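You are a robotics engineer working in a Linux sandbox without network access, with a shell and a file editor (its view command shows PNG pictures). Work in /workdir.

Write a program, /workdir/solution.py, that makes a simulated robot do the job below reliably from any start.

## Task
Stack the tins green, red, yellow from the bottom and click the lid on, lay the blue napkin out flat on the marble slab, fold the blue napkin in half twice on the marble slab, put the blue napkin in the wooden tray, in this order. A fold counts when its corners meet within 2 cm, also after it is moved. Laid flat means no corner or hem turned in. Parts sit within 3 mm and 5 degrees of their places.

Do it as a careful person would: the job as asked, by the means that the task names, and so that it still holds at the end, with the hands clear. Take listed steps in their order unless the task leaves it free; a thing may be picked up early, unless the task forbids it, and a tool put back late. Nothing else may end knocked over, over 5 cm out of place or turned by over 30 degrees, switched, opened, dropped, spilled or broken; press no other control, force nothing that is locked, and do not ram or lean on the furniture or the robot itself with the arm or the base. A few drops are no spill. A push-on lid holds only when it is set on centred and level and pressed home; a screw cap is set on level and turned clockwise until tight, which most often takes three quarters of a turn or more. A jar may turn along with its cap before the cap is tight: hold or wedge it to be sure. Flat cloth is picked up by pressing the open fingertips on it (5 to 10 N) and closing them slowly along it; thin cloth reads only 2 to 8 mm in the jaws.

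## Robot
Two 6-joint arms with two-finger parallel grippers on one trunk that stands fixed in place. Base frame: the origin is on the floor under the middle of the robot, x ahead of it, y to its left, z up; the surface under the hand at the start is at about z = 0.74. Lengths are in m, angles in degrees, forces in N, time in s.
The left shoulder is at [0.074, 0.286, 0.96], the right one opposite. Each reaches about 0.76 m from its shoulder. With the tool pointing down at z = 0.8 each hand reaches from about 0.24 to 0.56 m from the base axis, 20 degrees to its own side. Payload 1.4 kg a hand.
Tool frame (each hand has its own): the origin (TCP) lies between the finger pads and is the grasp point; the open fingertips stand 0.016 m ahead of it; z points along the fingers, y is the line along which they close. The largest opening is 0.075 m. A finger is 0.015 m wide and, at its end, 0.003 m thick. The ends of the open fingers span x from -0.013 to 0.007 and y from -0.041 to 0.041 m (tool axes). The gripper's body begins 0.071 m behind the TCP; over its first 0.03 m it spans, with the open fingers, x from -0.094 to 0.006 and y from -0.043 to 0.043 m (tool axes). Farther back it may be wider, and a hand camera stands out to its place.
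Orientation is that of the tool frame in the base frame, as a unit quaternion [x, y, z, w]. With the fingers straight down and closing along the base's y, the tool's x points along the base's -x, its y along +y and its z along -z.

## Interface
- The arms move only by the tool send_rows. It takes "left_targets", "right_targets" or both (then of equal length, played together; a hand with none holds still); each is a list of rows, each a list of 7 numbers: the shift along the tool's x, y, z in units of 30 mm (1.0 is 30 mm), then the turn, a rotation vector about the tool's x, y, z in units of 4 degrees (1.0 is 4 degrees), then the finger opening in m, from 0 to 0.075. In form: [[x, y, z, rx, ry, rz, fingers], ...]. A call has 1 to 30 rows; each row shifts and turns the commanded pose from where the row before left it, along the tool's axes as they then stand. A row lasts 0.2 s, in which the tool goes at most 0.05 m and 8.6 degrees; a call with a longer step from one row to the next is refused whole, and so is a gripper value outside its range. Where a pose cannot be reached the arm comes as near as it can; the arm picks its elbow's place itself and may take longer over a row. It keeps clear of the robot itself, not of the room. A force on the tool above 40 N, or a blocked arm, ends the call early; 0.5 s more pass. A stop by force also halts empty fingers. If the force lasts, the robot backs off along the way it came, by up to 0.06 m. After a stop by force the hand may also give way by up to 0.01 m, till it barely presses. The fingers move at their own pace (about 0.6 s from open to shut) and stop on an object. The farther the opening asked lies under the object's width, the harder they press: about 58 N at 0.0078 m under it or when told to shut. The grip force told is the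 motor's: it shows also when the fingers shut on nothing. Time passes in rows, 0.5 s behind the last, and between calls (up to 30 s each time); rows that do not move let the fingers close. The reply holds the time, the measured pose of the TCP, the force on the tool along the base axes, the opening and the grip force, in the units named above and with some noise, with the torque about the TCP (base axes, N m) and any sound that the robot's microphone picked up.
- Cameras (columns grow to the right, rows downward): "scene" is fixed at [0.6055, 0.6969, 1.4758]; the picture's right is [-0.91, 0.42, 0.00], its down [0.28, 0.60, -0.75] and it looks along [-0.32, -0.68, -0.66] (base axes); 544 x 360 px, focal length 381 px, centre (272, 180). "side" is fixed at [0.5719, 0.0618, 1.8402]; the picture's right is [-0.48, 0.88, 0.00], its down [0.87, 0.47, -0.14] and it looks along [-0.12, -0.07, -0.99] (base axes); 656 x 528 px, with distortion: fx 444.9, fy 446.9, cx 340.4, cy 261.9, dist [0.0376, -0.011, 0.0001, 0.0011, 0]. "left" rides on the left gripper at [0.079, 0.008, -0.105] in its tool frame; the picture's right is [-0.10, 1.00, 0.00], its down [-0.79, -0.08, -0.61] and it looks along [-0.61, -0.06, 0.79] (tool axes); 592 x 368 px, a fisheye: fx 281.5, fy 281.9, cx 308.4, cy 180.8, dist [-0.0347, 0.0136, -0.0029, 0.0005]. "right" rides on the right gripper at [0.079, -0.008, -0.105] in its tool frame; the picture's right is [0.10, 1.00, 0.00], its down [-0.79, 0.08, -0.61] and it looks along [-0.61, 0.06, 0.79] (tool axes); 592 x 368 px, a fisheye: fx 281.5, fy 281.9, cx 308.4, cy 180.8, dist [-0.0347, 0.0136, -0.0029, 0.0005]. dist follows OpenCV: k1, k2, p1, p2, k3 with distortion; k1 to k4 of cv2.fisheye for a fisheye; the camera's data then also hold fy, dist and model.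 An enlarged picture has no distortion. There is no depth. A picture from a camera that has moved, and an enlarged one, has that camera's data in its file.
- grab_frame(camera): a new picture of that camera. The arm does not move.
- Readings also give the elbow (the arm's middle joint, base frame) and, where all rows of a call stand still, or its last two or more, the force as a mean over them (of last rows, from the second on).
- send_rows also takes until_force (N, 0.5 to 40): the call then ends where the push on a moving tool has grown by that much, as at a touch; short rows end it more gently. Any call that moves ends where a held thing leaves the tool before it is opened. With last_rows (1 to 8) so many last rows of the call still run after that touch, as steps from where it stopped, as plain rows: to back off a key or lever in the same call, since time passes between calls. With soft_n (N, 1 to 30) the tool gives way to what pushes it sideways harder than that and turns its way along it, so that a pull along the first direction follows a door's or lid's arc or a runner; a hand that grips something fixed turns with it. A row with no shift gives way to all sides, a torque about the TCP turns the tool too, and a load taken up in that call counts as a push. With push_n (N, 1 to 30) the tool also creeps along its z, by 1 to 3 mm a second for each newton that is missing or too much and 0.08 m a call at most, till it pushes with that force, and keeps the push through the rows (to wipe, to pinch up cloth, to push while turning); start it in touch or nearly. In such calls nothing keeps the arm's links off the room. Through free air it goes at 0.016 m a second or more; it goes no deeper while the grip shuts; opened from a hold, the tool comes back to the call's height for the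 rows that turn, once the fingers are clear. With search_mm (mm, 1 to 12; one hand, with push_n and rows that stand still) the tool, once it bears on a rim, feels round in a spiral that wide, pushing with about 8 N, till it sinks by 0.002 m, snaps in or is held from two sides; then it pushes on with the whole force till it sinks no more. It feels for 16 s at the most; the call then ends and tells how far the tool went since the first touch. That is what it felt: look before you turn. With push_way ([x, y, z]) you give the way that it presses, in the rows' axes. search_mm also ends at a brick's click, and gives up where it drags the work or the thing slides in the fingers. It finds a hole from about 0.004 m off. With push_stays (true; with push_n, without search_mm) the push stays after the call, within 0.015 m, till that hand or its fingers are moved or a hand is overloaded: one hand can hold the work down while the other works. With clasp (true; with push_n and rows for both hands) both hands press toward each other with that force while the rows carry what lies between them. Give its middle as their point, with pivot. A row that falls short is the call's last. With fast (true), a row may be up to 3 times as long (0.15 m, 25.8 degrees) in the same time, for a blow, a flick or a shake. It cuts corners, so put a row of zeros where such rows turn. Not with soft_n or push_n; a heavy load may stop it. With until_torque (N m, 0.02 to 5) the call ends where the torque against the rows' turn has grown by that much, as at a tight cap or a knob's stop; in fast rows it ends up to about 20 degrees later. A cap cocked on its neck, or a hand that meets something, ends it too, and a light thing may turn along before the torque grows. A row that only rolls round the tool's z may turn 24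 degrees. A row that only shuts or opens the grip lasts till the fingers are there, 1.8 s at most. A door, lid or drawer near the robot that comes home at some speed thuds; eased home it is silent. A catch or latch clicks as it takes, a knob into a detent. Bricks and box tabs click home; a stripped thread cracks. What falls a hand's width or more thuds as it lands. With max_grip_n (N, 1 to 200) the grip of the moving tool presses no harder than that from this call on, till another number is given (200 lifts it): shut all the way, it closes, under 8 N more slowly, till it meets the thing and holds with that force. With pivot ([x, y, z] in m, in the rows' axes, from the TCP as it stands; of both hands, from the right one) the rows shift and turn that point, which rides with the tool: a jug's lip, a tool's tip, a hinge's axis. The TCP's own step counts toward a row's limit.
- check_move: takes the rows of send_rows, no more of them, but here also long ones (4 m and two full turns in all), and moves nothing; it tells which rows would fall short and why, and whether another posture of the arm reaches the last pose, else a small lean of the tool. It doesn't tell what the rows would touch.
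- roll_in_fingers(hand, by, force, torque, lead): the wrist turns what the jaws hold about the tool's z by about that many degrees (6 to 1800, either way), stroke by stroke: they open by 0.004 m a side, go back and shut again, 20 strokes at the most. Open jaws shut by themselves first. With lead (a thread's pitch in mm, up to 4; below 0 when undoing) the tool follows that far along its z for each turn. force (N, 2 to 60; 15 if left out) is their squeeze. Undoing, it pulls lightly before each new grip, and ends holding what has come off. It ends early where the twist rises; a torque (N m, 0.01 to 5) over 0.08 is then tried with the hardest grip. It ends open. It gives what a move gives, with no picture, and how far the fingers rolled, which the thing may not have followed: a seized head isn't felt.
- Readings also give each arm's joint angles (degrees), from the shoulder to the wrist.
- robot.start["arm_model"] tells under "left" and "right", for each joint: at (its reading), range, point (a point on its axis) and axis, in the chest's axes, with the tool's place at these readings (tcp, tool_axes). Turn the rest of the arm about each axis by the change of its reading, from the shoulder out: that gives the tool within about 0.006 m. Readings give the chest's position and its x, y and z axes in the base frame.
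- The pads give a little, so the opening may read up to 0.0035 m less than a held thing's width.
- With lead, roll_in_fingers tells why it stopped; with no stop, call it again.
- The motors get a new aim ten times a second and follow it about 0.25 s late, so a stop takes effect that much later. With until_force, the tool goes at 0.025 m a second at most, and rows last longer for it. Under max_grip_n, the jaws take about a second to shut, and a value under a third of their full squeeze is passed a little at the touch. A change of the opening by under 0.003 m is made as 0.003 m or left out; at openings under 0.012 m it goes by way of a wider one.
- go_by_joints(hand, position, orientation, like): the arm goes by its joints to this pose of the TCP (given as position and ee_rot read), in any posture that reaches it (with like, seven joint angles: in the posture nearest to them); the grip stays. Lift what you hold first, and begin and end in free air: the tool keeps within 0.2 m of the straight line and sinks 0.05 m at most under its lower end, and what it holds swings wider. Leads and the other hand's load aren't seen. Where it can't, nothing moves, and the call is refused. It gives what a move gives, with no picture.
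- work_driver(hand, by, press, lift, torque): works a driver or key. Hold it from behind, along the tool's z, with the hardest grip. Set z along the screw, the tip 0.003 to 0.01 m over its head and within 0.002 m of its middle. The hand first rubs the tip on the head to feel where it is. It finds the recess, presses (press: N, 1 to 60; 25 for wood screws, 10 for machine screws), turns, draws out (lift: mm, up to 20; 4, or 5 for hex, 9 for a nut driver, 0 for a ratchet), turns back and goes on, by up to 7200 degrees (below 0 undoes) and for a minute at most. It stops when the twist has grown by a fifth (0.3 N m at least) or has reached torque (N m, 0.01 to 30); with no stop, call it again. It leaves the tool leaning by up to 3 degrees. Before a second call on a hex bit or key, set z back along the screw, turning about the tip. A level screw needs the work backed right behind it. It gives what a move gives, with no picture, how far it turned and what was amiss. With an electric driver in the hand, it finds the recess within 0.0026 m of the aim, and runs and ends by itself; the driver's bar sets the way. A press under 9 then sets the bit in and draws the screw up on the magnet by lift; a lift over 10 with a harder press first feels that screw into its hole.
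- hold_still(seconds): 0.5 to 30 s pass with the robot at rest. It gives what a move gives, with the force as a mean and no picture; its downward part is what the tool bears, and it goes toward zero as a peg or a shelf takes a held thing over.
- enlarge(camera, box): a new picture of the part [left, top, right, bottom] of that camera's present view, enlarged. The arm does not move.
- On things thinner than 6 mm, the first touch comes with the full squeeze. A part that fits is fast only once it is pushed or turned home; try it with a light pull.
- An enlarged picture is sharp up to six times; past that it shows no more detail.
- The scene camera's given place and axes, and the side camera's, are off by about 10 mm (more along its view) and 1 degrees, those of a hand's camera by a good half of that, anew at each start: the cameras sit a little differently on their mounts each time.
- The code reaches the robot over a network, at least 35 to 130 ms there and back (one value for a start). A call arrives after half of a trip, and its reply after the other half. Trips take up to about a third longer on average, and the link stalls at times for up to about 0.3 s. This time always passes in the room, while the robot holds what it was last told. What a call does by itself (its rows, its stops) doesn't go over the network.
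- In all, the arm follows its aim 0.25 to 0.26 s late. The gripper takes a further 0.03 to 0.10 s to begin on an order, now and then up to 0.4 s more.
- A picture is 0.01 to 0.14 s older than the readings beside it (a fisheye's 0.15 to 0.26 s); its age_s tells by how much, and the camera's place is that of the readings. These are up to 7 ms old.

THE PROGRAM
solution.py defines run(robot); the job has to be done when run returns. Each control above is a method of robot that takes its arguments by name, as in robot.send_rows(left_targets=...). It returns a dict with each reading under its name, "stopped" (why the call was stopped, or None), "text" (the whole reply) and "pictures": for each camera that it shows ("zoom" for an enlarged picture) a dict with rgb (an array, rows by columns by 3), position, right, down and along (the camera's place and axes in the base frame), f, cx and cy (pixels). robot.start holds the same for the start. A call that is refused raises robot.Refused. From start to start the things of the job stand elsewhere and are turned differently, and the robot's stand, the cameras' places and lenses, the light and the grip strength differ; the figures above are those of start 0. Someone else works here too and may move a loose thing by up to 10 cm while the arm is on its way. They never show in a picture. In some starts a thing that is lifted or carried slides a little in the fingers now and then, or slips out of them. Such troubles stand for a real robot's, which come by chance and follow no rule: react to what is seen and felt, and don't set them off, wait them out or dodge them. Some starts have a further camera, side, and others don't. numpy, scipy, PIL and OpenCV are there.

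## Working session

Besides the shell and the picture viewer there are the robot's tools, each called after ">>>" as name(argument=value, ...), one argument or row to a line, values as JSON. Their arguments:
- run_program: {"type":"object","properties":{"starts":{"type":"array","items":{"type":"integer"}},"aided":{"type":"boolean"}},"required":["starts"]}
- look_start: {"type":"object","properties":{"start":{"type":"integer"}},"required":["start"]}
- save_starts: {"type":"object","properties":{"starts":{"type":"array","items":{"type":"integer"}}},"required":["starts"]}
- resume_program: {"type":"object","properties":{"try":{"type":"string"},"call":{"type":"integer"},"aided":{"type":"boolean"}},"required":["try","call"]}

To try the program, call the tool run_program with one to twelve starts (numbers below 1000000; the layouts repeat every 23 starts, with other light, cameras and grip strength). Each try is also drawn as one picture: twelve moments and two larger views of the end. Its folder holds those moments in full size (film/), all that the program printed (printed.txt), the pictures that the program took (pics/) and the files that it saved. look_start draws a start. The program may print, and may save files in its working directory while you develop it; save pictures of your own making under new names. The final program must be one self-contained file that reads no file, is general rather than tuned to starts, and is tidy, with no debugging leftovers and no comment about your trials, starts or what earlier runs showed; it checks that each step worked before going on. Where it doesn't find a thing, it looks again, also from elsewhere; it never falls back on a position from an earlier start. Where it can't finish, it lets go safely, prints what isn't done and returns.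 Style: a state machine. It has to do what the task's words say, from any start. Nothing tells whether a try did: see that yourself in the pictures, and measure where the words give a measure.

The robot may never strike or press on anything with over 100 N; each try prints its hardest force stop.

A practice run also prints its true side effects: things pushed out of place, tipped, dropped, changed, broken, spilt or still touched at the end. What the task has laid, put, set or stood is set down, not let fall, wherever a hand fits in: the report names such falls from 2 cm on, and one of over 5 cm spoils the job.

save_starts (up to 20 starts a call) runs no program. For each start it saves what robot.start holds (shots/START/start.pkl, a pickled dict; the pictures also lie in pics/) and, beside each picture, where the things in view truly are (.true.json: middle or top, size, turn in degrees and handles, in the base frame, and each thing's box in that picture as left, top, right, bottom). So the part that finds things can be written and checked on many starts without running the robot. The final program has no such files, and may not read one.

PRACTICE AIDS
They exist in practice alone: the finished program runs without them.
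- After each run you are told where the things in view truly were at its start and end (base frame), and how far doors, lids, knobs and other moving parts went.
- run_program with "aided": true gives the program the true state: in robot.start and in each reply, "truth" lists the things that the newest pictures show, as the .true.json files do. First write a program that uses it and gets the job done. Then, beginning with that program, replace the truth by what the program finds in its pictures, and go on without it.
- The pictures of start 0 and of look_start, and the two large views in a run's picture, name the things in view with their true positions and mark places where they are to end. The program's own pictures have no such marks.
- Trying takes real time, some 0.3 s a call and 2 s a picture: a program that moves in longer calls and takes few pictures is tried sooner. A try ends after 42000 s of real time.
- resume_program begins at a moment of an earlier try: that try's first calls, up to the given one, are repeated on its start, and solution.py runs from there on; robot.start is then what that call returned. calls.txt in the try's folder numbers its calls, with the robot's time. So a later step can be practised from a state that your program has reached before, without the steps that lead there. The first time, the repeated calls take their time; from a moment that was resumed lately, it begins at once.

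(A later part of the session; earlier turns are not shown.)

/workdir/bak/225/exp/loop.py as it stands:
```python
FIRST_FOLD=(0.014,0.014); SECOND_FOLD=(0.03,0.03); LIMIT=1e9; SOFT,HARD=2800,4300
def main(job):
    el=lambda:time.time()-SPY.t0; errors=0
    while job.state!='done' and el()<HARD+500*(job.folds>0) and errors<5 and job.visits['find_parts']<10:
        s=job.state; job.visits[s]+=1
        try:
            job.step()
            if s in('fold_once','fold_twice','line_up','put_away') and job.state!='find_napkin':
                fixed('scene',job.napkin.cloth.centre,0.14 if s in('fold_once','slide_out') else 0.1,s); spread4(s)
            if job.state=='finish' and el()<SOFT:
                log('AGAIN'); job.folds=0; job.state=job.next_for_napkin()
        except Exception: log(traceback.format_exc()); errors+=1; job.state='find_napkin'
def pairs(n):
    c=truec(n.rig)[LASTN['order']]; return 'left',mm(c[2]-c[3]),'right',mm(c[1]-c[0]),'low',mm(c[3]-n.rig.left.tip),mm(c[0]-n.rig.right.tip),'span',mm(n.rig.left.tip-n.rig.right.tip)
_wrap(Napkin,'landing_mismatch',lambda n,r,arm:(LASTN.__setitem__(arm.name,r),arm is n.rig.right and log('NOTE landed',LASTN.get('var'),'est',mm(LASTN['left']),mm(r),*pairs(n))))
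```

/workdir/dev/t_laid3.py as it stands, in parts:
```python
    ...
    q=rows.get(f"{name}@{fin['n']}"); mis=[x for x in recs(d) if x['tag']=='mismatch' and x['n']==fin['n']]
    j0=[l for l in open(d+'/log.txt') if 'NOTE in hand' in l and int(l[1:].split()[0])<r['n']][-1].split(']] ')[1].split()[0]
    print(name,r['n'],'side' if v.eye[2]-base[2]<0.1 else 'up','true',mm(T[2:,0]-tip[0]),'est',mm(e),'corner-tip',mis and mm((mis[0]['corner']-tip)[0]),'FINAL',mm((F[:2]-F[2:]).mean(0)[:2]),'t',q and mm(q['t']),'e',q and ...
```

```bash
cd /workdir; cat src/a_geometry.py | head -60; cat src/e_napkin.py
```

```text
"""Stacks and closes a tiffin, then spreads a napkin, folds it twice and puts it in the tray.

Everything is measured with the hand cameras. The marble slab serves as the target against
which the arms are calibrated, and as the reference in every later picture.
"""
import collections
import contextlib
import functools
import itertools
from dataclasses import dataclass

import cv2
import numpy as np
from scipy import ndimage
from scipy.optimize import least_squares
from scipy.spatial.distance import cdist
from scipy.spatial.transform import Rotation

HANDS = ("left", "right")
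AHEAD, LEFT, UP = np.eye(3)
FINGERS_DOWN = np.diag([-1.0, 1.0, -1.0])

TABLE_HEIGHT = 0.74
SLAB_SIDE, SLAB_THICKNESS = 0.37, 0.01
MARBLE_TINT = np.array([1.06, 1.0, 0.87])

# A tin is placed by the middle line of its bead, the lid by its outer edge.
RIM_RADIUS, RIM_HEIGHT, BEAD_RADIUS = 0.0428, 0.0445, 0.00175
LID_RADIUS, LID_HEIGHT, KNOB_HEIGHT = 0.045, 0.0065, 0.0215
TIN_PITCH, LID_PITCH = 0.04, 0.002
SCAN_STEP = 0.00025

NAPKIN_SIDE = 0.31
CHECK_PITCH, STRIPE_WIDTH, PALE_TINT = NAPKIN_SIDE / 10, 0.008, -0.115
TRAY_SIDE, TRAY_WALL, TRAY_FLOOR, TRAY_HEIGHT = 0.215, 0.005, 0.005, 0.022

JAW_OPEN = 0.075
TIP_AHEAD = 0.016
JOINT_STIFFNESS = np.array([75.0, 75.0, 75.0, 10.0, 10.0, 10.0])


class Setback(Exception):
    """A step did not work out; the job may look again and retry."""


# ---------------------------------------------------------------- geometry

def norm(v):
    return np.linalg.norm(v, axis=-1)


def unit(v):
    v = np.asarray(v, float)
    return v / np.maximum(norm(v), 1e-12)[..., None]


def turn(rotvec):
    rotvec = np.array(rotvec, float)
    return Rotation.from_rotvec(rotvec.reshape(-1, 3)).as_matrix().reshape(rotvec.shape + (3,))



def within_reach(middle, sides, reach):
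    """Draws a point between the hands towards the robot till neither hand is farther than reach from its arm's foot."""
    limits = [arm.chain.foot[0] + np.sqrt(reach ** 2 - (middle + side - arm.chain.foot)[1] ** 2) for arm, side in sides.items()]
    return np.r_[min(middle[0], *limits), middle[1:]]


class Napkin:
    """The napkin: how it lies, and how it is spread, folded and put away."""

    def __init__(self, rig):
        self.rig, self.hands = rig, ClothHands(rig)
        self.cloth, self.pale_hems = None, None
        self.spine = -AHEAD

    @property
    def bench(self):
        """The near middle of the place, in reach of both arms, where the napkin is spread."""
        x, y, z = self.rig.slab.centre
        return np.array([max(x - 0.13, 0.29), y - 0.12, z])

    @property
    def mat(self):
        """Where the middle of the flat napkin belongs: wholly on the slab, and as handy for both arms as that allows."""
        centre = self.rig.slab.centre
        return centre + np.clip(level(0.42 * AHEAD - centre), -0.015, 0.015)

    @property
    def lane(self):
        """Where the middle of the doubled napkin belongs: easy to lay out and to fold again."""
        x, y, z = self.rig.slab.centre
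        return np.array([np.clip(0.385, x - 0.09, x + 0.02), y - 0.015, z])

    # ------------------------------------------------------------ looking

    def ground(self, centre, reach):
        """A plan of the surface that cloth would lie on; it bridges the step round the slab."""
        plan, slab = Plan(centre, reach, 0.001), self.rig.slab
        bridge = slab.centre[2] - np.maximum(slab.beyond(plan.points) - 0.02, 0) / 3
        plan.points[..., 2] = np.maximum(self.rig.on_surface(plan.points)[..., 2], bridge)
        return plan

    def observe(self, centre, radius=0.21):
        """Looks with a free hand till all of the napkin has been seen, but for the end that the right hand may hold."""
        rig, holders, views = self.rig, self.hands.holders, []
        arm = rig.left if holders else rig.nearer(centre)
        if not holders:
            rig.rest(rig.other(arm))
        hidden = disc(centre, radius)
        while len(hidden) > 3 and len(views) < 4:
            views.append(rig.go_look(arm, rig.on_surface(np.r_[hidden, ring(centre, radius)])))
            for top, width in (post for name, post in rig.posts.items() if name == "lid"):
                views[-1].cover(np.r_[ring(top, width + 0.004), ring(rig.on_surface(top), width + 0.004)])
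            self.cloth = Cloth(self.ground(centre, 0.3), views)
            centre, hidden = self.cloth.centre, self.cloth.hidden
            if holders:
                hidden = hidden[hidden[:, 1] > self.cloth.outline[:, 1].max() - 0.15]

    def look_closer(self, arm, spot):
        """Renews the picture of the napkin round a spot by a view from straight above."""
        self.rig.rest(self.rig.other(arm))
        self.cloth = Cloth(self.cloth.plan, [self.rig.go_look(arm, disc(spot, 0.1)), *self.cloth.views], 18)

    def search(self):
        """Finds the napkin where it was last seen, or else round the slab."""
        slab = self.rig.slab.centre
        zones = [slab + [0.1, -0.32, 0], slab, self.bench + 0.2 * AHEAD, slab + [0.1, 0.3, 0], slab + [0, -0.55, 0]]
        for zone in zones if self.cloth is None else [self.cloth.centre, *zones]:
            with contextlib.suppress(Setback):
                return self.observe(zone)
        raise Setback("the napkin is nowhere in sight")

    def locate_tray(self):
        """Finds the tray where it was last seen, or else round the slab."""
        rig = self.rig
        zones = [rig.slab.centre + [x, y, 0] for x, y in ((0.1, 0.32), (0.2, 0.3), (0, 0.36), (0.1, -0.32))]
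        for zone in zones if rig.tray is None else [rig.tray.centre, *zones]:
            zone = at_height(zone, rig.table + TRAY_HEIGHT)
            for _ in range(2):
                view = rig.go_look(rig.nearer(zone), disc(zone, 0.19))
                score, tray = find_tray(view, zone)
                if score > 0.55 and view.shows(tray.outline(4)).mean() > 0.8:
                    rig.tray = tray
                    return
                zone = tray.centre if score > 0.3 else zone
        raise Setback("the wooden tray is not in sight")

    def shows_near_hem(self):
        right, left = self.cloth.near_hem()
        return (0.2 if self.cloth.share > 0.52 else 0.26) < norm(left - right) < 0.335 and self.cloth.share > 0.45

    def has_shape(self, depth, width, slack):
        """Whether the napkin is a rectangle of these measures, with no hem or corner in by more than a slack."""
        corners = self.cloth.corners
        sides = np.roll(corners, -1, 0) - corners
        border = (corners + np.linspace(0, 1, 12)[:, None, None] * sides).reshape(-1, 3)
        lacks = [depth, width] * 2 - norm(sides)
        return lacks.min() > -0.03 and max(lacks.max(), self.cloth.gaps(border).max()) < slack

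    def is_nearly_flat(self):
        return self.cloth.share > 0.82 and self.has_shape(NAPKIN_SIDE, NAPKIN_SIDE, 0.085)

    def is_flat(self):
        return self.has_shape(0.307, 0.307, 0.011) and self.cloth.share > 0.995 and self.cloth.has_sharp_corners()

    def is_halved(self):
        return self.cloth.evenness > 0.47 and (self.has_shape(0.154, 0.311, 0.025) or self.has_shape(0.311, 0.154, 0.025))

    def lies_at(self, place):
        return norm(level(self.cloth.centre - place)) < 0.025 and abs(self.skew_to(self.rig.slab)) < 0.12

    def is_on_slab(self):
        return self.rig.slab.beyond(self.cloth.outline).max() < 0.003

    def is_quartered(self):
        return self.cloth.evenness > 0.47 and self.has_shape(0.154, 0.154, 0.025)

    def is_folded(self):
        return self.is_halved() or self.is_quartered()

    def is_in_tray(self):
        return self.rig.tray.beyond(self.cloth.outline).max() < 0

    # ------------------------------------------------------------ spreading

    def take_hem(self, arm, costs, keenness):
        """Pinches the outline where these costs and those of the pinch are least, and elsewhere while it catches several layers."""
        cloth, hands = self.cloth, self.hands
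        costs = costs + 30 * np.maximum(arm.distance(cloth.outline) - 0.6, 0)
        for thickest in (0.0028, 0.0028, np.inf):
            options = [(costs[i], Bite(cloth.outline[i], cloth.inward[i], keenness)) for i in np.argsort(costs)[:80:4]]
            bite = min(options, key=lambda option: option[0] + hands.plan_pinches({arm: option[1]})[1])[1]
            hands.pinch({arm: bite})
            if arm.opening < thickest:
                break
            hands.release([arm])
            costs = costs + 4 * (norm(cloth.outline - bite.edge) < 0.055)

    def take_corner(self, arm, peel=False):
        """Takes a hem beside what looks most like a free corner; to peel, and of a folded napkin, the top layer alone."""
        cloth = self.cloth
        if self.is_folded():
            return self.take_top_layer(arm, self.folded[0], unit(legs_of(self.folded)[0].sum(0)))
        if peel:
            best = np.argmax(cloth.cornerness - 10 * np.maximum(arm.distance(cloth.outline) - 0.6, 0))
            return self.take_top_layer(arm, cloth.outline[best], cloth.inward[best])
        merits = 3 * cloth.cornerness + 8 * norm(cloth.outline - cloth.centre)
        tips = merits == ndimage.maximum_filter1d(merits, 21, mode="wrap")
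        merits = merits[tips] + self.rig.random.normal(0, 0.3, tips.sum())
        costs = (50 * np.abs(cdist(cloth.outline, cloth.outline[tips]) - 0.03) - merits).min(1)
        return self.take_hem(arm, costs - cloth.hemness, 0.7)

    def take_top_layer(self, arm, corner, inward):
        """Takes a ridge near a corner by its crest, higher up each time that a lower layer comes with it."""
        for lift, thickest in (0.009, 0.002), (0.012, 0.002), (0.014, 0.0023), (0.01, 0.0066):
            across = yawed(self.rig.random.choice([-1, 1]) * np.pi / 4) @ inward
            bites = {arm: Bite.astride(corner + self.rig.random.uniform(0.05, 0.062) * inward, across, 0.042, 3.0)}
            self.hands.touch(bites, 6)
            if not self.hands.gather(bites, lift, thickest):
                return
        raise Setback("the top layer did not come up")

    def is_in_reach(self):
        return self.rig.right.distance(self.folded[0] if self.is_folded() else self.cloth.outline).min() < 0.62

    def fetch(self):
        """Brings the napkin into the right arm's reach."""
        arm = self.rig.left
        self.rig.rest(self.rig.right)
        self.take_corner(arm)
        self.hands.carry({arm: [arm.tip + 0.15 * UP, self.rig.slab.centre + 0.36 * UP, self.bench + [0.08, 0, 0.04]]})
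        self.hands.release([arm])

    def draw_out(self, peel):
        """Lets the napkin hang from the right hand and drags it out to the right, so that a corner trails."""
        rig, arm, slab = self.rig, self.rig.right, self.rig.slab.centre
        start = np.array([self.bench[0] + 0.06, min(slab[1] + 0.13, 0.19), slab[2] + 0.42])
        end = rig.on_surface(start - min(0.52, start[1] + 0.43) * LEFT) + 0.03 * UP
        rig.rest(rig.left)
        self.take_corner(arm, peel)
        self.hands.carry({arm: [arm.tip + 0.15 * UP, at_height((arm.tip + start) / 2, start[2] - 0.01), *drape(start, end)]})
        self.observe(end + 0.31 * LEFT, 0.15)

    def stretch(self):
        """Takes a hem well up from the trailing corner with the left hand and lays the napkin away, folded askew."""
        rig, cloth = self.rig, self.cloth
        spokes = norm(cloth.outline - cloth.outline[norm(cloth.outline - rig.right.tip).argmax()])
        self.take_hem(rig.left, 25 * np.abs(spokes - 0.13) - 1.5 * cloth.hemness, 1.0)
        span = norm(rig.left.tip - rig.right.tip) + 0.02
        sides = {rig.left: span / 2 * LEFT, rig.right: -span / 2 * LEFT}
        end = within_reach(self.bench + 0.28 * AHEAD + 0.04 * UP, sides, 0.7)
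        way = drape(self.bench + 0.27 * UP, end)
        self.hands.carry({arm: [arm.tip + 0.12 * UP, *way + side] for arm, side in sides.items()})
        self.hands.release(sides)
        self.observe(end + [-0.1, 0.04, 0], 0.23)

    def put_down(self):
        """Lowers whatever the hands still hold onto the bench and lets go."""
        hands = self.hands
        hands.holders = [arm for arm in hands.holders if hands.holds_cloth(arm)]
        if hands.holders:
            try:
                middle = np.mean([arm.tip for arm in hands.holders], axis=0)
                if middle[2] > self.bench[2] + 0.07:
                    for arm in set(self.rig.arms) - set(hands.holders):
                        self.rig.rest(arm)
                    hands.carry({arm: [arm.tip - middle + self.bench + [0.12, 0, 0.04]] for arm in hands.holders})
            finally:
                hands.release(hands.holders)

    # ------------------------------------------------------------ laying flat

    def take_near_hem(self, goal):
        """Pinches the near hem with both hands; returns their offsets from its middle once it runs across, and the twist to that."""
        rig = self.rig
        right, left = self.cloth.near_hem()
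        along = unit(level(left - right))
        inward, twist = np.cross(along, UP), np.pi / 2 - bearing(along)
        plans = []
        for insets in itertools.product((0.038, 0.052, 0.066), repeat=2):
            bites = {rig.left: Bite(left - insets[0] * along, inward), rig.right: Bite(right + insets[1] * along, inward)}
            sides = {arm: (bite.edge - (left + right) / 2) @ along * LEFT for arm, bite in bites.items()}
            for arm, side in sides.items():
                bites[arm].later = self.hands.overturn(arm, goal + side, twist)
            plans.append((self.hands.plan_pinches(bites)[1] + 20 * sum(insets), bites, sides))
        _, bites, sides = min(plans, key=lambda plan: plan[0])
        self.hands.pinch(bites)
        return sides, twist

    def lay_flat(self):
        """Lets the napkin hang by its near hem beyond the slab and draws it out towards the robot."""
        slab = self.rig.slab.centre
        end = slab - (NAPKIN_SIDE / 2 - 0.03) * AHEAD + 0.028 * UP
        taut = min((NAPKIN_SIDE + 0.015) / norm(np.subtract(*self.cloth.near_hem())), 1.1)
        sides, twist = self.take_near_hem(end)
        top = within_reach(slab + 0.26 * AHEAD + 0.31 * UP, sides, 0.74)
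        way = np.array([top, *drape(top - 0.05 * UP, end + 0.03 * AHEAD), end])
        self.hands.carry({arm: [arm.tip + 0.14 * UP, *way + taut * side] for arm, side in sides.items()}, twist, 0.9, 0.04)
        self.hands.release(sides)
        self.observe(slab, 0.23)

    def skew_to(self, square):
        """The least twist that sets the napkin's sides along those of a square."""
        near_right, far_right, far_left, near_left = self.cloth.corners
        return wrap(square.yaw - bearing(far_right + far_left - near_right - near_left), np.pi / 2)

    def slide_to(self, place, twist):
        middle = self.cloth.corners.mean(0)
        self.hands.slide(middle, place, twist, bearing(place - middle), np.array([0.02, 0, 0.05, -0.05]) * self.cloth.share)
        self.spine = yawed(twist) @ self.spine
        self.observe(place, norm(self.cloth.corners - middle).max() + 0.015)
        self.spine = legs_of(self.folded)[0, 1]

    def worst_flaw(self):
        """Where the napkin falls shortest of its square: that spot of the outline, the side's outward direction, and by how much."""
        cloth = self.cloth
        sides = np.roll(cloth.box, -1, 0) - cloth.box
        border = cloth.box[:, None] + np.linspace(0.02, 0.98, 25)[:, None] * sides[:, None]
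        gaps = cloth.gaps(border.reshape(-1, 3)).reshape(4, -1) + np.maximum(0.305 - np.roll(norm(sides), 1), 0)[:, None]
        side = self.rig.random.normal((gaps.max(1) + 2 * gaps.mean(1)) * [1, 1, 0.75, 1], 0.002).argmax()
        spot = cloth.outline[norm(cloth.outline - border[side, gaps[side].argmax()]).argmin()]
        return spot, unit(np.cross(sides[side], UP)), gaps[side].max()

    def scrape(self):
        """Slides the worst side off a free edge of the slab and back, so that the edge turns out what is tucked under."""
        slab, (_, side, gap) = self.rig.slab, self.worst_flaw()
        outward = max(slab.outward([0, 2, 3]), key=lambda way: way @ (side + 0.3 * AHEAD))
        twist = wrap(bearing(outward) - bearing(side))
        beyond = slab.centre + min(0.065 + max(1.7 * gap, 0.04), 0.17) * outward - 0.025 * abs(twist) * LEFT
        self.hands.slide(self.cloth.corners.mean(0), beyond, twist, bearing(side), [0, 0.05, -0.05, 0.1, -0.1])
        self.hands.slide(beyond, slab.centre, 0.0, bearing(slab.centre - beyond), [0.1, 0.05, 0, -0.05, -0.1])
        self.observe(slab.centre, 0.23)

    def sweep(self):
        """Brushes outward over the worst flaw, to turn out what lies folded on top."""
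        spot, _, gap = self.worst_flaw()
        inward = unit(self.cloth.inward[norm(self.cloth.outline - spot) < 0.015].sum(0))
        self.hands.sweep(self.rig.nearer(spot), spot + min(gap + 0.025, 0.055) * inward, -inward)
        self.observe(self.cloth.centre, 0.23)

    def slack_line(self):
        """The right and left corner of a hem that lies in waves, or else of a diagonal that is shorter than the other, if any."""
        rig, corners = self.rig, self.cloth.corners
        spans = cdist(corners, corners)
        lacks = {(0, 3): NAPKIN_SIDE - spans[0, 3], (1, 2): NAPKIN_SIDE - spans[1, 2],
                 (0, 2): spans[1, 3] - spans[0, 2], (1, 3): spans[0, 2] - spans[1, 3]}
        return next(((right, left) for (right, left), lack in lacks.items()
                     if lack > 0.006 and rig.slab.beyond(corners[[right, left]]).max() < 0.005
                     and max(rig.right.distance(corners[right]), rig.left.distance(corners[left])) < 0.68), None)

    def smooth(self):
        """Pulls the slack line taut."""
        cloth, (right, left) = self.cloth, self.slack_line()
        spots = {arm: cloth.tip(i) + 0.013 * legs_of(cloth.corners)[i].sum(0) for arm, i in zip(self.rig.arms, (left, right))}
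        diagonals = norm(cloth.corners[2:] - cloth.corners[:2])
        growth = np.ptp(diagonals) / 2 + 0.008 if left - right == 2 else 1.032 * NAPKIN_SIDE - norm(cloth.tip(left) - cloth.tip(right))
        self.hands.pull_apart(spots, growth)
        self.observe(cloth.centre, 0.23)

    # ------------------------------------------------------------ folding

    def take_middle_line(self, along, later):
        """Pinches up both ends of the middle line. Like the pale hem, it is the edge of a stripe, by which the hands find it."""
        rig, cloth, across = self.rig, self.cloth, np.cross(along, UP)
        beside = (np.sign(cloth.hem_tint(-across) - cloth.hem_tint(across)) * STRIPE_WIDTH / 2 - 0.0025) * across
        inward = {rig.left: -along, rig.right: along}
        ends = cloth.outline[np.abs((cloth.outline - cloth.corners.mean(0)) @ across) < 0.015]
        spots = {arm: np.median(ends[(ends - cloth.centre) @ way < 0], 0) + 0.014 * way for arm, way in inward.items()}

        def shift(views, arm, point):
            return nearest_stripe(views, point + beside + 0.007 * inward[arm], across)

        bites = {arm: Bite.astride(spot + shift(cloth.views, arm, spot), across, 0.028) for arm, spot in spots.items()}
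        for arm, bite in bites.items():
            bite.later, bite.tilt = later[arm], 0.3
        for force in (9, 12, 14):
            self.hands.touch(bites, force, lambda arm: shift([rig.snapshot(arm, ring(arm.tip, 0.05))], arm, arm.tip))
            bites = self.hands.gather(bites)
            if not bites:
                return
        raise Setback("the middle line did not come up in a clean ridge")

    def mismatch(self, index, pale_hems):
        """How far the top layer's corner lies from a corner of the folded napkin."""
        self.look_closer(self.rig.nearer(self.folded[index]), self.folded[index])
        return self.cloth.mismatch(self.folded[index], legs_of(self.folded)[index], pale_hems)

    def fold_once(self):
        """Lifts the napkin by its middle line and lays the hanging halves out together; returns by how much their corners miss."""
        rig, hands, corners = self.rig, self.hands, self.cloth.corners
        self.pale_hems = self.cloth.pale_hems()
        middle, along = corners.mean(0), unit(corners[2:].sum(0) - corners[:2].sum(0))
        sides = {rig.left: 0.144 * LEFT, rig.right: -0.144 * LEFT}
        top, twist = self.lane + [0.19, 0, 0.16], np.pi / 2 - bearing(along)
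        rise = np.array([at_height(0.6 * middle + 0.4 * top, top[2] - 0.01), top])
        descent = np.r_[drape(top - [0.07, 0, 0.028], self.lane + [-0.055, 0, 0.015], 0.85), [self.lane + [-0.06, 0, 0.013]]]
        self.take_middle_line(along, {arm: hands.stiff_carry(arm, descent[-1:] + side, yawed(twist)) for arm, side in sides.items()})
        hands.carry({arm: [arm.tip + 0.05 * UP, *rise + side] for arm, side in sides.items()}, twist)
        rig.wait(1.0)
        hands.carry({arm: descent[:5] + side for arm, side in sides.items()})
        hands.carry({arm: descent[5:] + side for arm, side in sides.items()}, 0.0, 0.6)
        hands.release(sides)
        self.spine = -AHEAD
        self.observe(self.lane, 0.2)
        return max(self.mismatch(index, self.pale_hems[index + 1, ::-1]) for index in (0, 1))

    @property
    def folded(self):
        """The folded napkin's corners on the slab's level, anticlockwise, ending with those of its last fold."""
        corners = at_height(self.cloth.corners, self.rig.slab.centre[2])
        return np.roll(corners, -np.argmax(unit(np.roll(corners, -1, 0) - corners) @ np.cross(self.spine, UP)), 0)

    def overhangs(self):
        """Whether the doubled napkin's near corners stick out from the slab enough for a grip, and too little to droop."""
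        near, far = self.folded[:2]
        return 0.015 < self.rig.slab.beyond(near) < 0.0225 and abs(bearing(far - near) - 0.5) < 0.2

    def slide_out(self):
        """Turns the doubled napkin askew, and slides it till its near corners overhang the slab's right edge."""
        slab, corners = self.rig.slab, self.folded
        twist = slab.yaw + np.radians(30) - bearing(corners[1] - corners[0])
        overhang = -0.02 if abs(twist) > 0.25 else 0.021 if slab.beyond(corners[0]) < 0.019 else 0.017
        goal = slab.centre + np.array([max(0.36 - slab.centre[0], -0.1), slab.side / 2 + overhang]) @ slab.outward([0, 3])
        self.slide_to(goal - yawed(twist) @ (corners[0] - corners.mean(0)), twist)
        self.look_closer(self.rig.right, self.folded[0])

    def see_lower_corner(self, guess):
        """Looks from the left hand, past the lifted end, at the far end; returns its right corner and that corner's legs.

        Waves in the right hem mislead so low a view, so the corner is measured off from the crease.
        """
        middle = guess + [0.06, 0.08, 0]
        cloth = Cloth(self.ground(middle, 0.14), [self.rig.look(self.rig.left, disc(middle, 0.2))])
        front = cloth.outline[:, 0] > cloth.outline[:, 0].max() - 0.04
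        crease_end = max(cloth.outline[front], key=lambda point: point @ (AHEAD + LEFT))
        start, end = fit_line(cloth.outline[front & (cloth.inward[:, 0] < -0.8)], crease_end - 0.12 * LEFT, crease_end, 0.04)
        legs = unit([np.cross(UP, end - start), end - start])
        back, leftward = legs @ (cloth.outline - start).T
        return start + (leftward[back < 0.035].max(initial=0.08) - 0.145) * legs[1], legs

    def review_lower_corner(self, corner, legs):
        """Measures that corner anew from the right hand, which sees it once it has come close."""
        view = self.rig.look(self.rig.right, disc(corner, 0.12))
        return Cloth(self.ground(corner + 0.04 * legs[1], 0.09), [view], 18).outermost(corner, legs)

    def fold_twice(self):
        """Turns the near end over onto the far one, held at its corners and at its crease; returns by how much the corners miss."""
        rig, hands, slab = self.rig, self.hands, self.rig.slab
        near, far, _, crease_end = corners = self.folded
        (onward, leftward), _, _, (crease, _) = legs_of(corners)
        goal = np.r_[max(0.46, slab.centre[0]), slab.centre[1] - 0.125, slab.centre[2]]
        slants = {rig.right: hands.scoop(rig.right, near, legs_of(corners)[0], goal), rig.left: -0.85}
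        inward = yawed(slants[rig.left]) @ crease
        hands.pinch({rig.left: Bite(crease_end + 0.021 * (crease - leftward) - 0.03 * inward, inward, 20.0, 0.03,
                                    np.radians((3, 1.5, 4.5)[hands.misses % 3]), hands.overturn(rig.left, goal + 0.14 * LEFT, 1.0))})
        gathered = {rig.left: [-0.007, 0.005], rig.right: [-0.004, -0.005]}
        holds = {arm: level(arm.tip - near) @ np.linalg.pinv([onward, leftward]) + gathered[arm] for arm in rig.arms}

        def lead(corner, legs, pace, *stations):
            hands.turn_over({arm: corner + hold @ legs for arm, hold in holds.items()}, slants, -legs[0], pace, stations)

        lead(goal, [-AHEAD, LEFT], 0.025, [-0.17, 0.04, 50], [-0.18, 0.09, 60], [-0.18, 0.13, 70], [-0.18, 0.175, 80], [-0.16, 0.155, 86])
        corner, legs = self.see_lower_corner(goal)
        drift = np.r_[np.clip((goal + 0.04 * LEFT - corner) @ legs[0], -0.03, 0.03), 0.008, 0]
        lead(goal + drift, [-AHEAD, LEFT], 0.02, [-0.135, 0.153, 92], [-0.11, 0.137, 100], [-0.088, 0.116, 110], [-0.068, 0.094, 115])
        corner, legs = self.see_lower_corner(goal)
        corner = self.review_lower_corner(corner, legs)
        lead(corner, legs, 0.015, [-0.055, 0.07, 120], [-0.041, 0.047, 120], [-0.027, 0.026, 120], [-0.012, 0.009, 120])
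        landing = at_height(rig.right.tip, slab.centre[2])
        uncovered = cloth_beyond(rig.snapshot(rig.right, ring(landing, 0.12)), landing, legs)
        hands.release([rig.left])
        hands.release([rig.right])
        self.spine = legs[0]
        self.observe(corner + NAPKIN_SIDE / 4 * legs.sum(0), 0.13)
        return max(self.packet_mismatch(), max((landing - self.folded[0]) @ legs[0], 0.027) - uncovered)

    def packet_mismatch(self):
        """By how much the quartered napkin's corners miss; lower layers that hide sideways make it too wide."""
        corners = self.folded
        if not self.cloth.has_unbroken_check(corners[0], legs_of(corners)[0]):
            return np.inf
        return max(self.mismatch(0, self.pale_hems[0]), 1.2 * (norm(corners[1] - corners[0]) - NAPKIN_SIDE / 2))

    # ------------------------------------------------------------ putting away

    @property
    def tray_axes(self):
        """Directions along the tray's sides, the second of which leads from the slab into it, and upward."""
        inward = max(self.rig.tray.outward(np.arange(4)), key=lambda out: out @ (self.rig.tray.centre - self.rig.slab.centre))
        return np.array([np.cross(inward, UP), inward, UP])

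    def line_up(self):
        """Slides the packet to where the slab lies before the tray, and turns its closed corner that way."""
        slab, tray, corners = self.rig.slab.centre, self.rig.tray.centre, self.folded
        place = slab + np.clip(level(tray - [0.07, 0.28, 0] @ self.tray_axes - slab), -0.07, 0.07)
        self.slide_to(place, wrap(bearing(tray - place) - bearing(corners[2] - corners[0])))

    def put_away(self):
        """Tows the packet over the rim by its closed corner, where the layers cannot part, and swings it square with the tray.

        Returns by how much its corners miss.
        """
        rig, hands, axes = self.rig, self.hands, self.tray_axes
        arm, tail, nose = rig.nearer(rig.tray.centre), *self.folded[::2]
        way = at_height(rig.tray.centre, rig.table + TRAY_FLOOR) + np.array(
            [[-0.027, -0.12, 0.055], [-0.02, -0.04, 0.06], [-0.008, 0.03, 0.055], [0.026, 0.061, 0.04], [0.061, 0.059, 0.01]]) @ axes
        way = way[np.count_nonzero((way[:3] - nose) @ axes[1] < 0):]
        twist = wrap(bearing(axes[0] + 1.4 * axes[1]) - bearing(nose - tail))
        bite = Bite(nose, unit(tail - nose), 20.0, 0.032 + 0.004 * (hands.misses % 3), np.radians(5),
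                    hands.stiff_carry(arm, way, yawed(twist)))
        hands.pinch({arm: bite}, 7)
        hands.carry({arm: [arm.tip + 0.02 * UP - 0.01 * bite.inward, *way]}, twist, 0.4, 0.015)
        hands.release([arm])
        self.spine = axes[1]
        self.observe(rig.tray.centre, 0.16)
        return self.packet_mismatch()
```

```bash
cd /workdir; cat exp/loop.py; cat exp/common.py; cat dev/x.sh
```

```text
Job.FIRST_FOLD=(0.014,)*3; Job.SECOND_FOLD=(0.028,)*3; LIMIT=1e9; SOFT,HARD=2700,4000
def main(job):
    el=lambda:time.time()-SPY.t0; errors=0
    while job.state!='done' and el()<HARD+500*(job.folds>0) and errors<5 and job.visits['find_parts']<10:
        s=job.state; job.visits[s]+=1
        try:
            job.step()
            if s in('fold_once','fold_twice','line_up','put_away') and job.state!='find_napkin':
                fixed('scene',job.napkin.cloth.centre,0.14 if s in('fold_once','slide_out') else 0.1,s); spread4(s)
            if job.state=='finish' and el()<SOFT:
                log('AGAIN'); job.folds=0; job.state=job.next_for_napkin()
        except Exception: log(traceback.format_exc()); errors+=1; job.state='find_napkin'
_put=Napkin.put_away
def put_away(n):
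    relc(n.rig,'before')
    try: return _put(n)
    finally: relc(n.rig,'after')
Napkin.put_away=put_away

_cb=cloth_beyond
def cloth_beyond(*a):
    r=_cb(*a); log('NOTE uncovered',mm(r)); return r
_wrap(Napkin,'packet_mismatch',lambda n,r:log('NOTE visible',mm(r),'W',mm(norm(n.folded[1]-n.folded[0])),'skew',n.rig.tray and round(np.degrees(n.skew_to(n.rig.tray)))))
mm=lambda x:(np.clip(x,-9.999,9.999)*1e3).round().astype(int).tolist()
def runno(): return int(os.getcwd().split('/runs/')[1][:3])
def truec(rig):
    sl=rig.slab; return sl.centre+(np.array(tru('blue napkin')['own_corners'])-SPY.truth['marble slab']['top'])@yawed(sl.yaw).T
def spread4(tag=''):
    if 'blue napkin' not in SPY.truth: return
    c=np.array(tru('blue napkin')['own_corners']); d=cdist(c,c)[np.triu_indices(4,1)]; log('SPREAD',tag,mm(d[d<0.15]),mm(c-[0,0,0.75]),'top',mm(tru('blue napkin')['top_z']-0.75))
MOMENTS={}
def moment(run,ck,call=None):
    for l in open(f'/workdir/runs/{run}/calls.txt'):
        if l.split()[0]==str(call or ck): MOMENTS[float(l.split()[1])]=(run,ck,call or ck)
def moment2(run,ck,run2,call):
    for l in open(f'/workdir/runs/{run2}/calls.txt'):
        if l.split()[0]==str(call): MOMENTS[float(l.split()[1])]=(run,ck,call)
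def auto(f):
    global run
    def run(robot):
        k=min(MOMENTS,key=lambda k:abs(k-robot.start['time'])); job=quick(robot,*MOMENTS[k]); log('FROM',MOMENTS[k]); job.__dict__.setdefault('leeway',1.0)
        try: f(job,job.rig,job.napkin)
        except Exception: log(traceback.format_exc())
        log('END')
STOP=(); ONCE=True; MAXV=3
def main(job):
    while job.state!='done' and job.visits[job.state]<MAXV and job.state not in STOP:
        s=job.state; job.visits[s]+=1; job.step()
        if s in('fold_once','fold_twice','line_up','put_away'):
            fixed('scene',job.napkin.cloth.centre,0.14 if s=='fold_once' else 0.1,s); spread4(s)
            if ONCE and (s=='put_away' and job.state!='find_napkin' or not job.folds and job.state!='find_napkin'): break
def onward(job,rig,n): job.state='find_napkin'; main(job)
def relc(rig,tag,ref=2):
    c=truec(rig); d=cdist(c,c).max(); log('REL',tag,mm(c-at_height(c[ref],rig.slab.centre[2])),'max3',mm(d),'max2',mm(cdist(c[:,:2],c[:,:2]).max()),'ref',mm(c[ref,:2]),'top',mm(tru('blue napkin')['top_z']-0.75))
_rel=ClothHands.release
def _rel2(h,arms): arms=list(arms); log('  release at',[round(a.opening*1e3,1) for a in arms]); _rel(h,arms)
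ClothHands.release=_rel2
def rec(tag,rig,**k):
    if 'blue napkin' in SPY.truth: pickle.dump(dict(tag=tag,n=SPY.n,true=truec(rig),top=tru('blue napkin')['top_z'],tips={a.name:a.pose for a in rig.arms},jaws={a.name:a.opening for a in rig.arms},**k),open('rec.pkl','ab'))
def _around(name):
    f=getattr(Napkin,name)
    def g(n):
        rec('before '+name,n.rig,est=n.cloth.corners); r=f(n); rec('after '+name,n.rig,est=n.cloth.corners,box=n.cloth.box,r=r); log('  RESULT',name,r and mm(r)); return r
    setattr(Napkin,name,g)
for _n in('fold_once','fold_twice','line_up','put_away'): _around(_n)
_wrap(Napkin,'worst_flaw',lambda n,r:log('  flaw',mm(r[0]-n.cloth.centre)[:2],r[1].round(1)[:2],mm(r[2])))
JAM=0.0075; PP=dict(slant=0.85,a=0.021,b=0.021,d=0.03,bite=0.0115,x=0.46,z=0.01,w=0.028)
_wrap(Rig,'set_jaws',lambda rig,r,o:max(o.values())==0 and JOB[0].napkin.hands.holders and log('  shut',[round(a.opening*1e3,1) for a in o]))
_wrap(ClothHands,'pinch',lambda h,*a:rec('pinched',h.rig)); _wrap(ClothHands,'gather',lambda h,*a:rec('pinched',h.rig))
_ns=nearest_stripe
def nearest_stripe(views,point,across):
    r=_ns(views,point,across); log('  stripe','left' if point[1]>JOB[0].napkin.cloth.centre[1] else 'right',round(r@across*1e3,1)); return r
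def stat(n,tag):
    if 'blue napkin' not in SPY.truth: return
    rig=n.rig; c=truec(rig); c=c[cdist(n.cloth.corners,c).argmin(1)]; e=n.cloth.corners; LASTN['order']=cdist(e,truec(rig)).argmin(1)
    log('NOTE',tag,'sides',mm(norm(level(np.roll(c,-1,0)-c))),mm(norm(np.roll(e,-1,0)-e)),'diag',mm(norm(level(c[2:]-c[:2]))),mm(norm(e[2:]-e[:2])),'z',mm(c[:,2]-rig.slab.centre[2]),'top',mm(tru('blue napkin')['top_z']-0.75),'open',tru('blue napkin')['lies_open'],'share',round(n.cloth.share,3),'at',mm(e.mean(0)-rig.slab.centre)[:2],round(np.degrees(n.skew_to(rig.slab))))
_f1=Napkin.fold_once
def _fold1(n):
    stat(n,'flat'); r=_f1(n)
    if 'blue napkin' in SPY.truth: c=truec(n.rig)[LASTN['order']]; e=n.cloth.corners; log('NOTE result left',mm(c[2]-c[3]),'right',mm(c[1]-c[0]),'top',mm(tru('blue napkin')['top_z']-0.75),'est',mm(r),'sides',mm(norm(np.roll(e,-1,0)-e)))
    return r
Napkin.fold_once=_fold1
_wrap(Napkin,'smooth',lambda n,r:stat(n,'smoothed'))
_wrap(Napkin,'take_middle_line',lambda n,r,*_:[close_up(n.rig,a,0.05) for a in n.rig.arms])
def _sc(h,r,arm,corner,*a):
    if 'blue napkin' in SPY.truth: log('NOTE in hand',mm(h.rig.slab.beyond(corner)),mm(sorted(apply(inverse(arm.pose),truec(h.rig)),key=norm)[:2]),arm.opening,mm(arm.tip-corner))
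    close_up(h.rig,arm)
_wrap(ClothHands,'scoop',_sc)
def _lo(n,r,goal):
    if 'blue napkin' in SPY.truth: log('NOTE lower',mm(r[0]-goal),mm(sorted(truec(n.rig)-r[0],key=norm)[:2]),np.degrees(bearing(r[1])).round())
    if 'blue napkin' in SPY.truth: LASTN['o4']=np.argsort(truec(n.rig)[:,2])
_wrap(Napkin,'see_lower_corner',_lo)
def _so(n,r):
    if 'blue napkin' in SPY.truth: slab=n.rig.slab; near,far=n.folded[:2]; c=np.array(sorted(truec(n.rig),key=lambda p:norm(p-near))[:2]); log('NOTE overhang est',mm(slab.beyond(near)),round(bearing(far-near),2),'true',mm(slab.beyond(c)),'z',mm(c[:,2]-slab.centre[2]))
_wrap(Napkin,'slide_out',_so)
_wrap(Napkin,'see_lower_corner',lambda n,r,g:LASTN.update(low=r[0]))
def _state(rig,tag):
    r=LASTN['low']
    if 'blue napkin' in SPY.truth:
        c=truec(rig); o=LASTN['o4']; log('NOTE',tag,'tip',mm(rig.right.tip-r),'low',mm(c[o[:2]]-r),'top',mm(c[o[2:]]-r),'z',rig.right.pose[:3,2].round(1))
def _rv(n,r,corner,legs):
    LASTN['low']=r
    if 'blue napkin' in SPY.truth: log('NOTE review',mm(r-corner),mm(sorted(truec(n.rig)-r,key=norm)[:2]))
_wrap(Napkin,'review_lower_corner',_rv)
def _to(h,r,origins,slants,onward,pace,stations):
    rig=h.rig
    if stations[-1][1]<0.02: [close_up(rig,a,0.12) for a in rig.arms]; _state(rig,'laid'); rec('laid',rig,low=LASTN['low'])
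_wrap(ClothHands,'turn_over',_to)
_wrap(Napkin,'fold_twice',lambda n,r:(_state(n.rig,'final'),log('NOTE packet',mm(n.folded-LASTN['low']))))
#!/bin/bash
cd /workdir; dev/mkexp.sh src/*.py dev/hooks.py dev/jobhooks.py dev/clothhooks.py "$@"
```

```bash
cd /workdir; grep -E "REL|SPREAD (fold_twice|line_up|put_away)" runs/235*/log.txt | sed 's/runs\/235_start//; s/\/log.txt//' | cut -c1-230 | head -60
```

```text
165:[1111 1684s 4471r] SPREAD fold_twice [4, 6, 12, 6, 9, 14] [[467, 29, 5], [464, 30, 7], [469, 29, 11], [458, 37, 6]] top 24
165:[1126 1705s 4545r] SPREAD line_up [5, 7, 13, 7, 9, 15] [[374, 89, 5], [375, 93, 8], [376, 87, 11], [379, 101, 6]] top 24
166:[969 1466s 3787r] SPREAD fold_twice [9, 8, 9, 6, 7, 6] [[477, 77, 1], [484, 80, 5], [479, 83, 6], [481, 85, 1]] top 23
166:[983 1487s 3852r] SPREAD line_up [9, 8, 10, 6, 7, 7] [[434, 120, 1], [441, 117, 5], [439, 123, 6], [444, 122, 1]] top 24
166:[983 1487s 3852r] REL before [[-5, -3, 1], [2, -6, 5], [0, 0, 6], [5, -1, 1]] max3 10 max2 10 ref [438, 131] top 24
166:[1004 1519s 3971r] REL after [[-2, -1, -4], [2, -6, 1], [0, 0, 0], [7, -7, -4]] max3 11 max2 11 ref [423, 438] top 20
166:[1009 1522s 3975r] SPREAD put_away [8, 5, 11, 6, 7, 11] [[420, 429, -4], [424, 424, 1], [422, 430, 0], [429, 423, -4]] top 20
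168:[627 859s 1799r] SPREAD fold_twice [8, 8, 5, 4, 10, 8] [[479, 192, 10], [477, 190, 2], [481, 189, 3], [483, 194, 9]] top 14
168:[641 880s 1888r] SPREAD line_up [8, 7, 5, 5, 10, 8] [[435, 218, 9], [432, 219, 2], [433, 214, 3], [439, 215, 8]] top 14
168:[641 880s 1888r] REL before [[2, 4, 9], [-1, 5, 2], [0, 0, 3], [6, 1, 8]] max3 10 max2 8 ref [433, 212] top 14
168:[662 909s 2033r] REL after [[2, 1, 2], [3, 4, -3], [0, 0, -2], [4, -2, 1]] max3 7 max2 6 ref [439, 549] top 18
168:[667 913s 2038r] SPREAD put_away [6, 5, 4, 5, 7, 5] [[440, 552, 2], [441, 555, -3], [438, 551, -2], [442, 549, 1]] top 18
171:[708 1064s 3029r] SPREAD fold_twice [2, 22, 24, 24, 25, 13] [[479, 178, 2], [480, 179, 1], [466, 177, 20], [459, 185, 13]] top 20
171:[722 1086s 3121r] SPREAD line_up [2, 21, 23, 23, 25, 13] [[372, 237, 2], [373, 236, 1], [366, 248, 19], [371, 258, 12]] top 19
171:[722 1086s 3121r] REL before [[6, -11, 2], [7, -12, 1], [0, 0, 19], [5, 10, 12]] max3 25 max2 22 ref [368, 241] top 19
171:[733 1102s 3196r] REL after [[5, -10, 2], [6, -11, 1], [0, 0, 19], [5, 10, 13]] max3 24 max2 21 ref [370, 247] top 19
171:[755 1128s 3262r] SPREAD line_up [2, 21, 24, 22, 25, 13] [[372, 234, 2], [373, 233, 1], [367, 245, 19], [372, 255, 13]] top 19
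171:[755 1128s 3262r] REL before [[5, -11, 2], [6, -12, 1], [0, 0, 19], [5, 10, 13]] max3 25 max2 22 ref [369, 238] top 19
171:[764 1143s 3329r] REL after [[5, -11, 2], [5, -12, 1], [0, 0, 19], [6, 10, 13]] max3 25 max2 22 ref [368, 243] top 19
171:[790 1178s 3411r] SPREAD line_up [2, 21, 23, 22, 24, 12] [[374, 238, 2], [375, 237, 1], [369, 249, 19], [375, 258, 13]] top 19
171:[790 1178s 3411r] REL before [[5, -11, 2], [6, -12, 1], [0, 0, 19], [6, 9, 13]] max3 24 max2 21 ref [371, 242] top 19
171:[811 1211s 3576r] REL after [[-1, -12, 0], [-4, -13, -3], [0, 0, 15], [8, 6, 8]] max3 25 max2 22 ref [446, 541] top 15
171:[816 1214s 3581r] SPREAD put_away [4, 19, 22, 23, 25, 12] [[445, 536, 0], [442, 535, -3], [446, 548, 15], [454, 554, 8]] top 15
172:[638 924s 2401r] SPREAD fold_twice [8, 28, 11, 35, 18, 17] [[482, 129, 9], [483, 130, 1], [465, 124, 31], [476, 128, 18]] top 31
172:[917 1365s 3802r] SPREAD fold_twice [19, 9, 6, 24, 18, 12] [[465, 132, 1], [460, 141, 17], [473, 127, 2], [461, 129, 4]] top 19
172:[931 1388s 3899r] SPREAD line_up [19, 10, 5, 25, 18, 12] [[355, 181, 1], [360, 190, 17], [356, 171, 2], [351, 182, 3]] top 18
172:[931 1388s 3899r] REL before [[-1, 10, 1], [4, 19, 17], [0, 0, 2], [-5, 11, 3]] max3 25 max2 19 ref [358, 164] top 18
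172:[951 1422s 4044r] REL after [[-4, 9, -4], [2, 17, 16], [0, 0, 16], [-8, 12, 0]] max3 22 max2 17 ref [392, 458] top 19
172:[956 1426s 4049r] SPREAD put_away [22, 22, 6, 17, 20, 22] [[386, 474, -4], [392, 482, 16], [390, 465, 16], [382, 477, 0]] top 19
173:[706 936s 2409r] SPREAD fold_twice [8, 11, 10, 18, 10, 13] [[473, 175, 1], [479, 180, 1], [466, 170, 8], [477, 176, 10]] top 18
173:[732 968s 2497r] SPREAD line_up [8, 11, 9, 18, 9, 12] [[350, 225, 1], [357, 222, 1], [343, 230, 8], [352, 222, 9]] top 17
173:[732 968s 2497r] REL before [[7, -5, 1], [14, -8, 1], [0, 0, 8], [9, -8, 9]] max3 18 max2 16 ref [345, 228] top 17
173:[753 999s 2640r] REL after [[6, -7, -4], [10, -12, -4], [0, 0, 1], [8, -12, 4]] max3 16 max2 16 ref [413, 534] top 20
173:[758 1003s 2645r] SPREAD put_away [6, 10, 10, 16, 8, 15] [[418, 529, -4], [422, 524, -4], [412, 536, 1], [420, 524, 4]] top 20
173:[1141 1620s 4241r] SPREAD fold_twice [16, 13, 20, 3, 6, 9] [[473, 184, 8], [473, 199, 3], [474, 196, 4], [469, 203, 6]] top 22
173:[1155 1643s 4307r] SPREAD line_up [16, 14, 20, 3, 6, 9] [[347, 221, 8], [361, 227, 3], [360, 224, 4], [363, 232, 6]] top 22
173:[1155 1643s 4307r] REL before [[-13, -3, 8], [1, 3, 3], [0, 0, 4], [3, 8, 6]] max3 20 max2 19 ref [362, 222] top 22
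173:[1175 1672s 4391r] REL after [[-14, 1, 2], [0, 0, -2], [0, 0, -1], [5, 5, 1]] max3 19 max2 19 ref [427, 521] top 20
173:[1180 1676s 4395r] SPREAD put_away [15, 14, 19, 1, 8, 7] [[412, 524, 2], [426, 523, -2], [426, 523, -1], [431, 528, 1]] top 20
176:[723 1039s 2210r] SPREAD fold_twice [23, 19, 15, 10, 10, 13] [[471, 195, 1], [461, 174, 4], [471, 176, 5], [461, 184, 1]] top 20
176:[741 1066s 2316r] SPREAD line_up [23, 20, 15, 11, 10, 15] [[379, 216, 1], [356, 213, 4], [363, 205, 5], [364, 219, 1]] top 20
176:[741 1066s 2316r] REL before [[16, 11, 1], [-7, 8, 4], [0, 0, 5], [1, 14, 1]] max3 23 max2 23 ref [362, 206] top 20
176:[760 1097s 2436r] REL after [[17, 0, 5], [-3, 6, 6], [0, 0, 11], [5, 7, -4]] max3 21 max2 21 ref [392, 500] top 15
176:[765 1101s 2441r] SPREAD put_away [21, 18, 17, 8, 13, 17] [[410, 499, 5], [390, 505, 6], [393, 499, 11], [398, 506, -4]] top 15
178:[812 1182s 2579r] SPREAD fold_twice [6, 47, 20, 43, 15, 30] [[510, -199, 8], [505, -198, 5], [466, -187, 19], [492, -191, 4]] top 27
180:[659 953s 2354r] SPREAD fold_twice [3, 27, 12, 28, 14, 21] [[470, -42, 3], [468, -40, 2], [459, -56, 23], [473, -44, 14]] top 23
```

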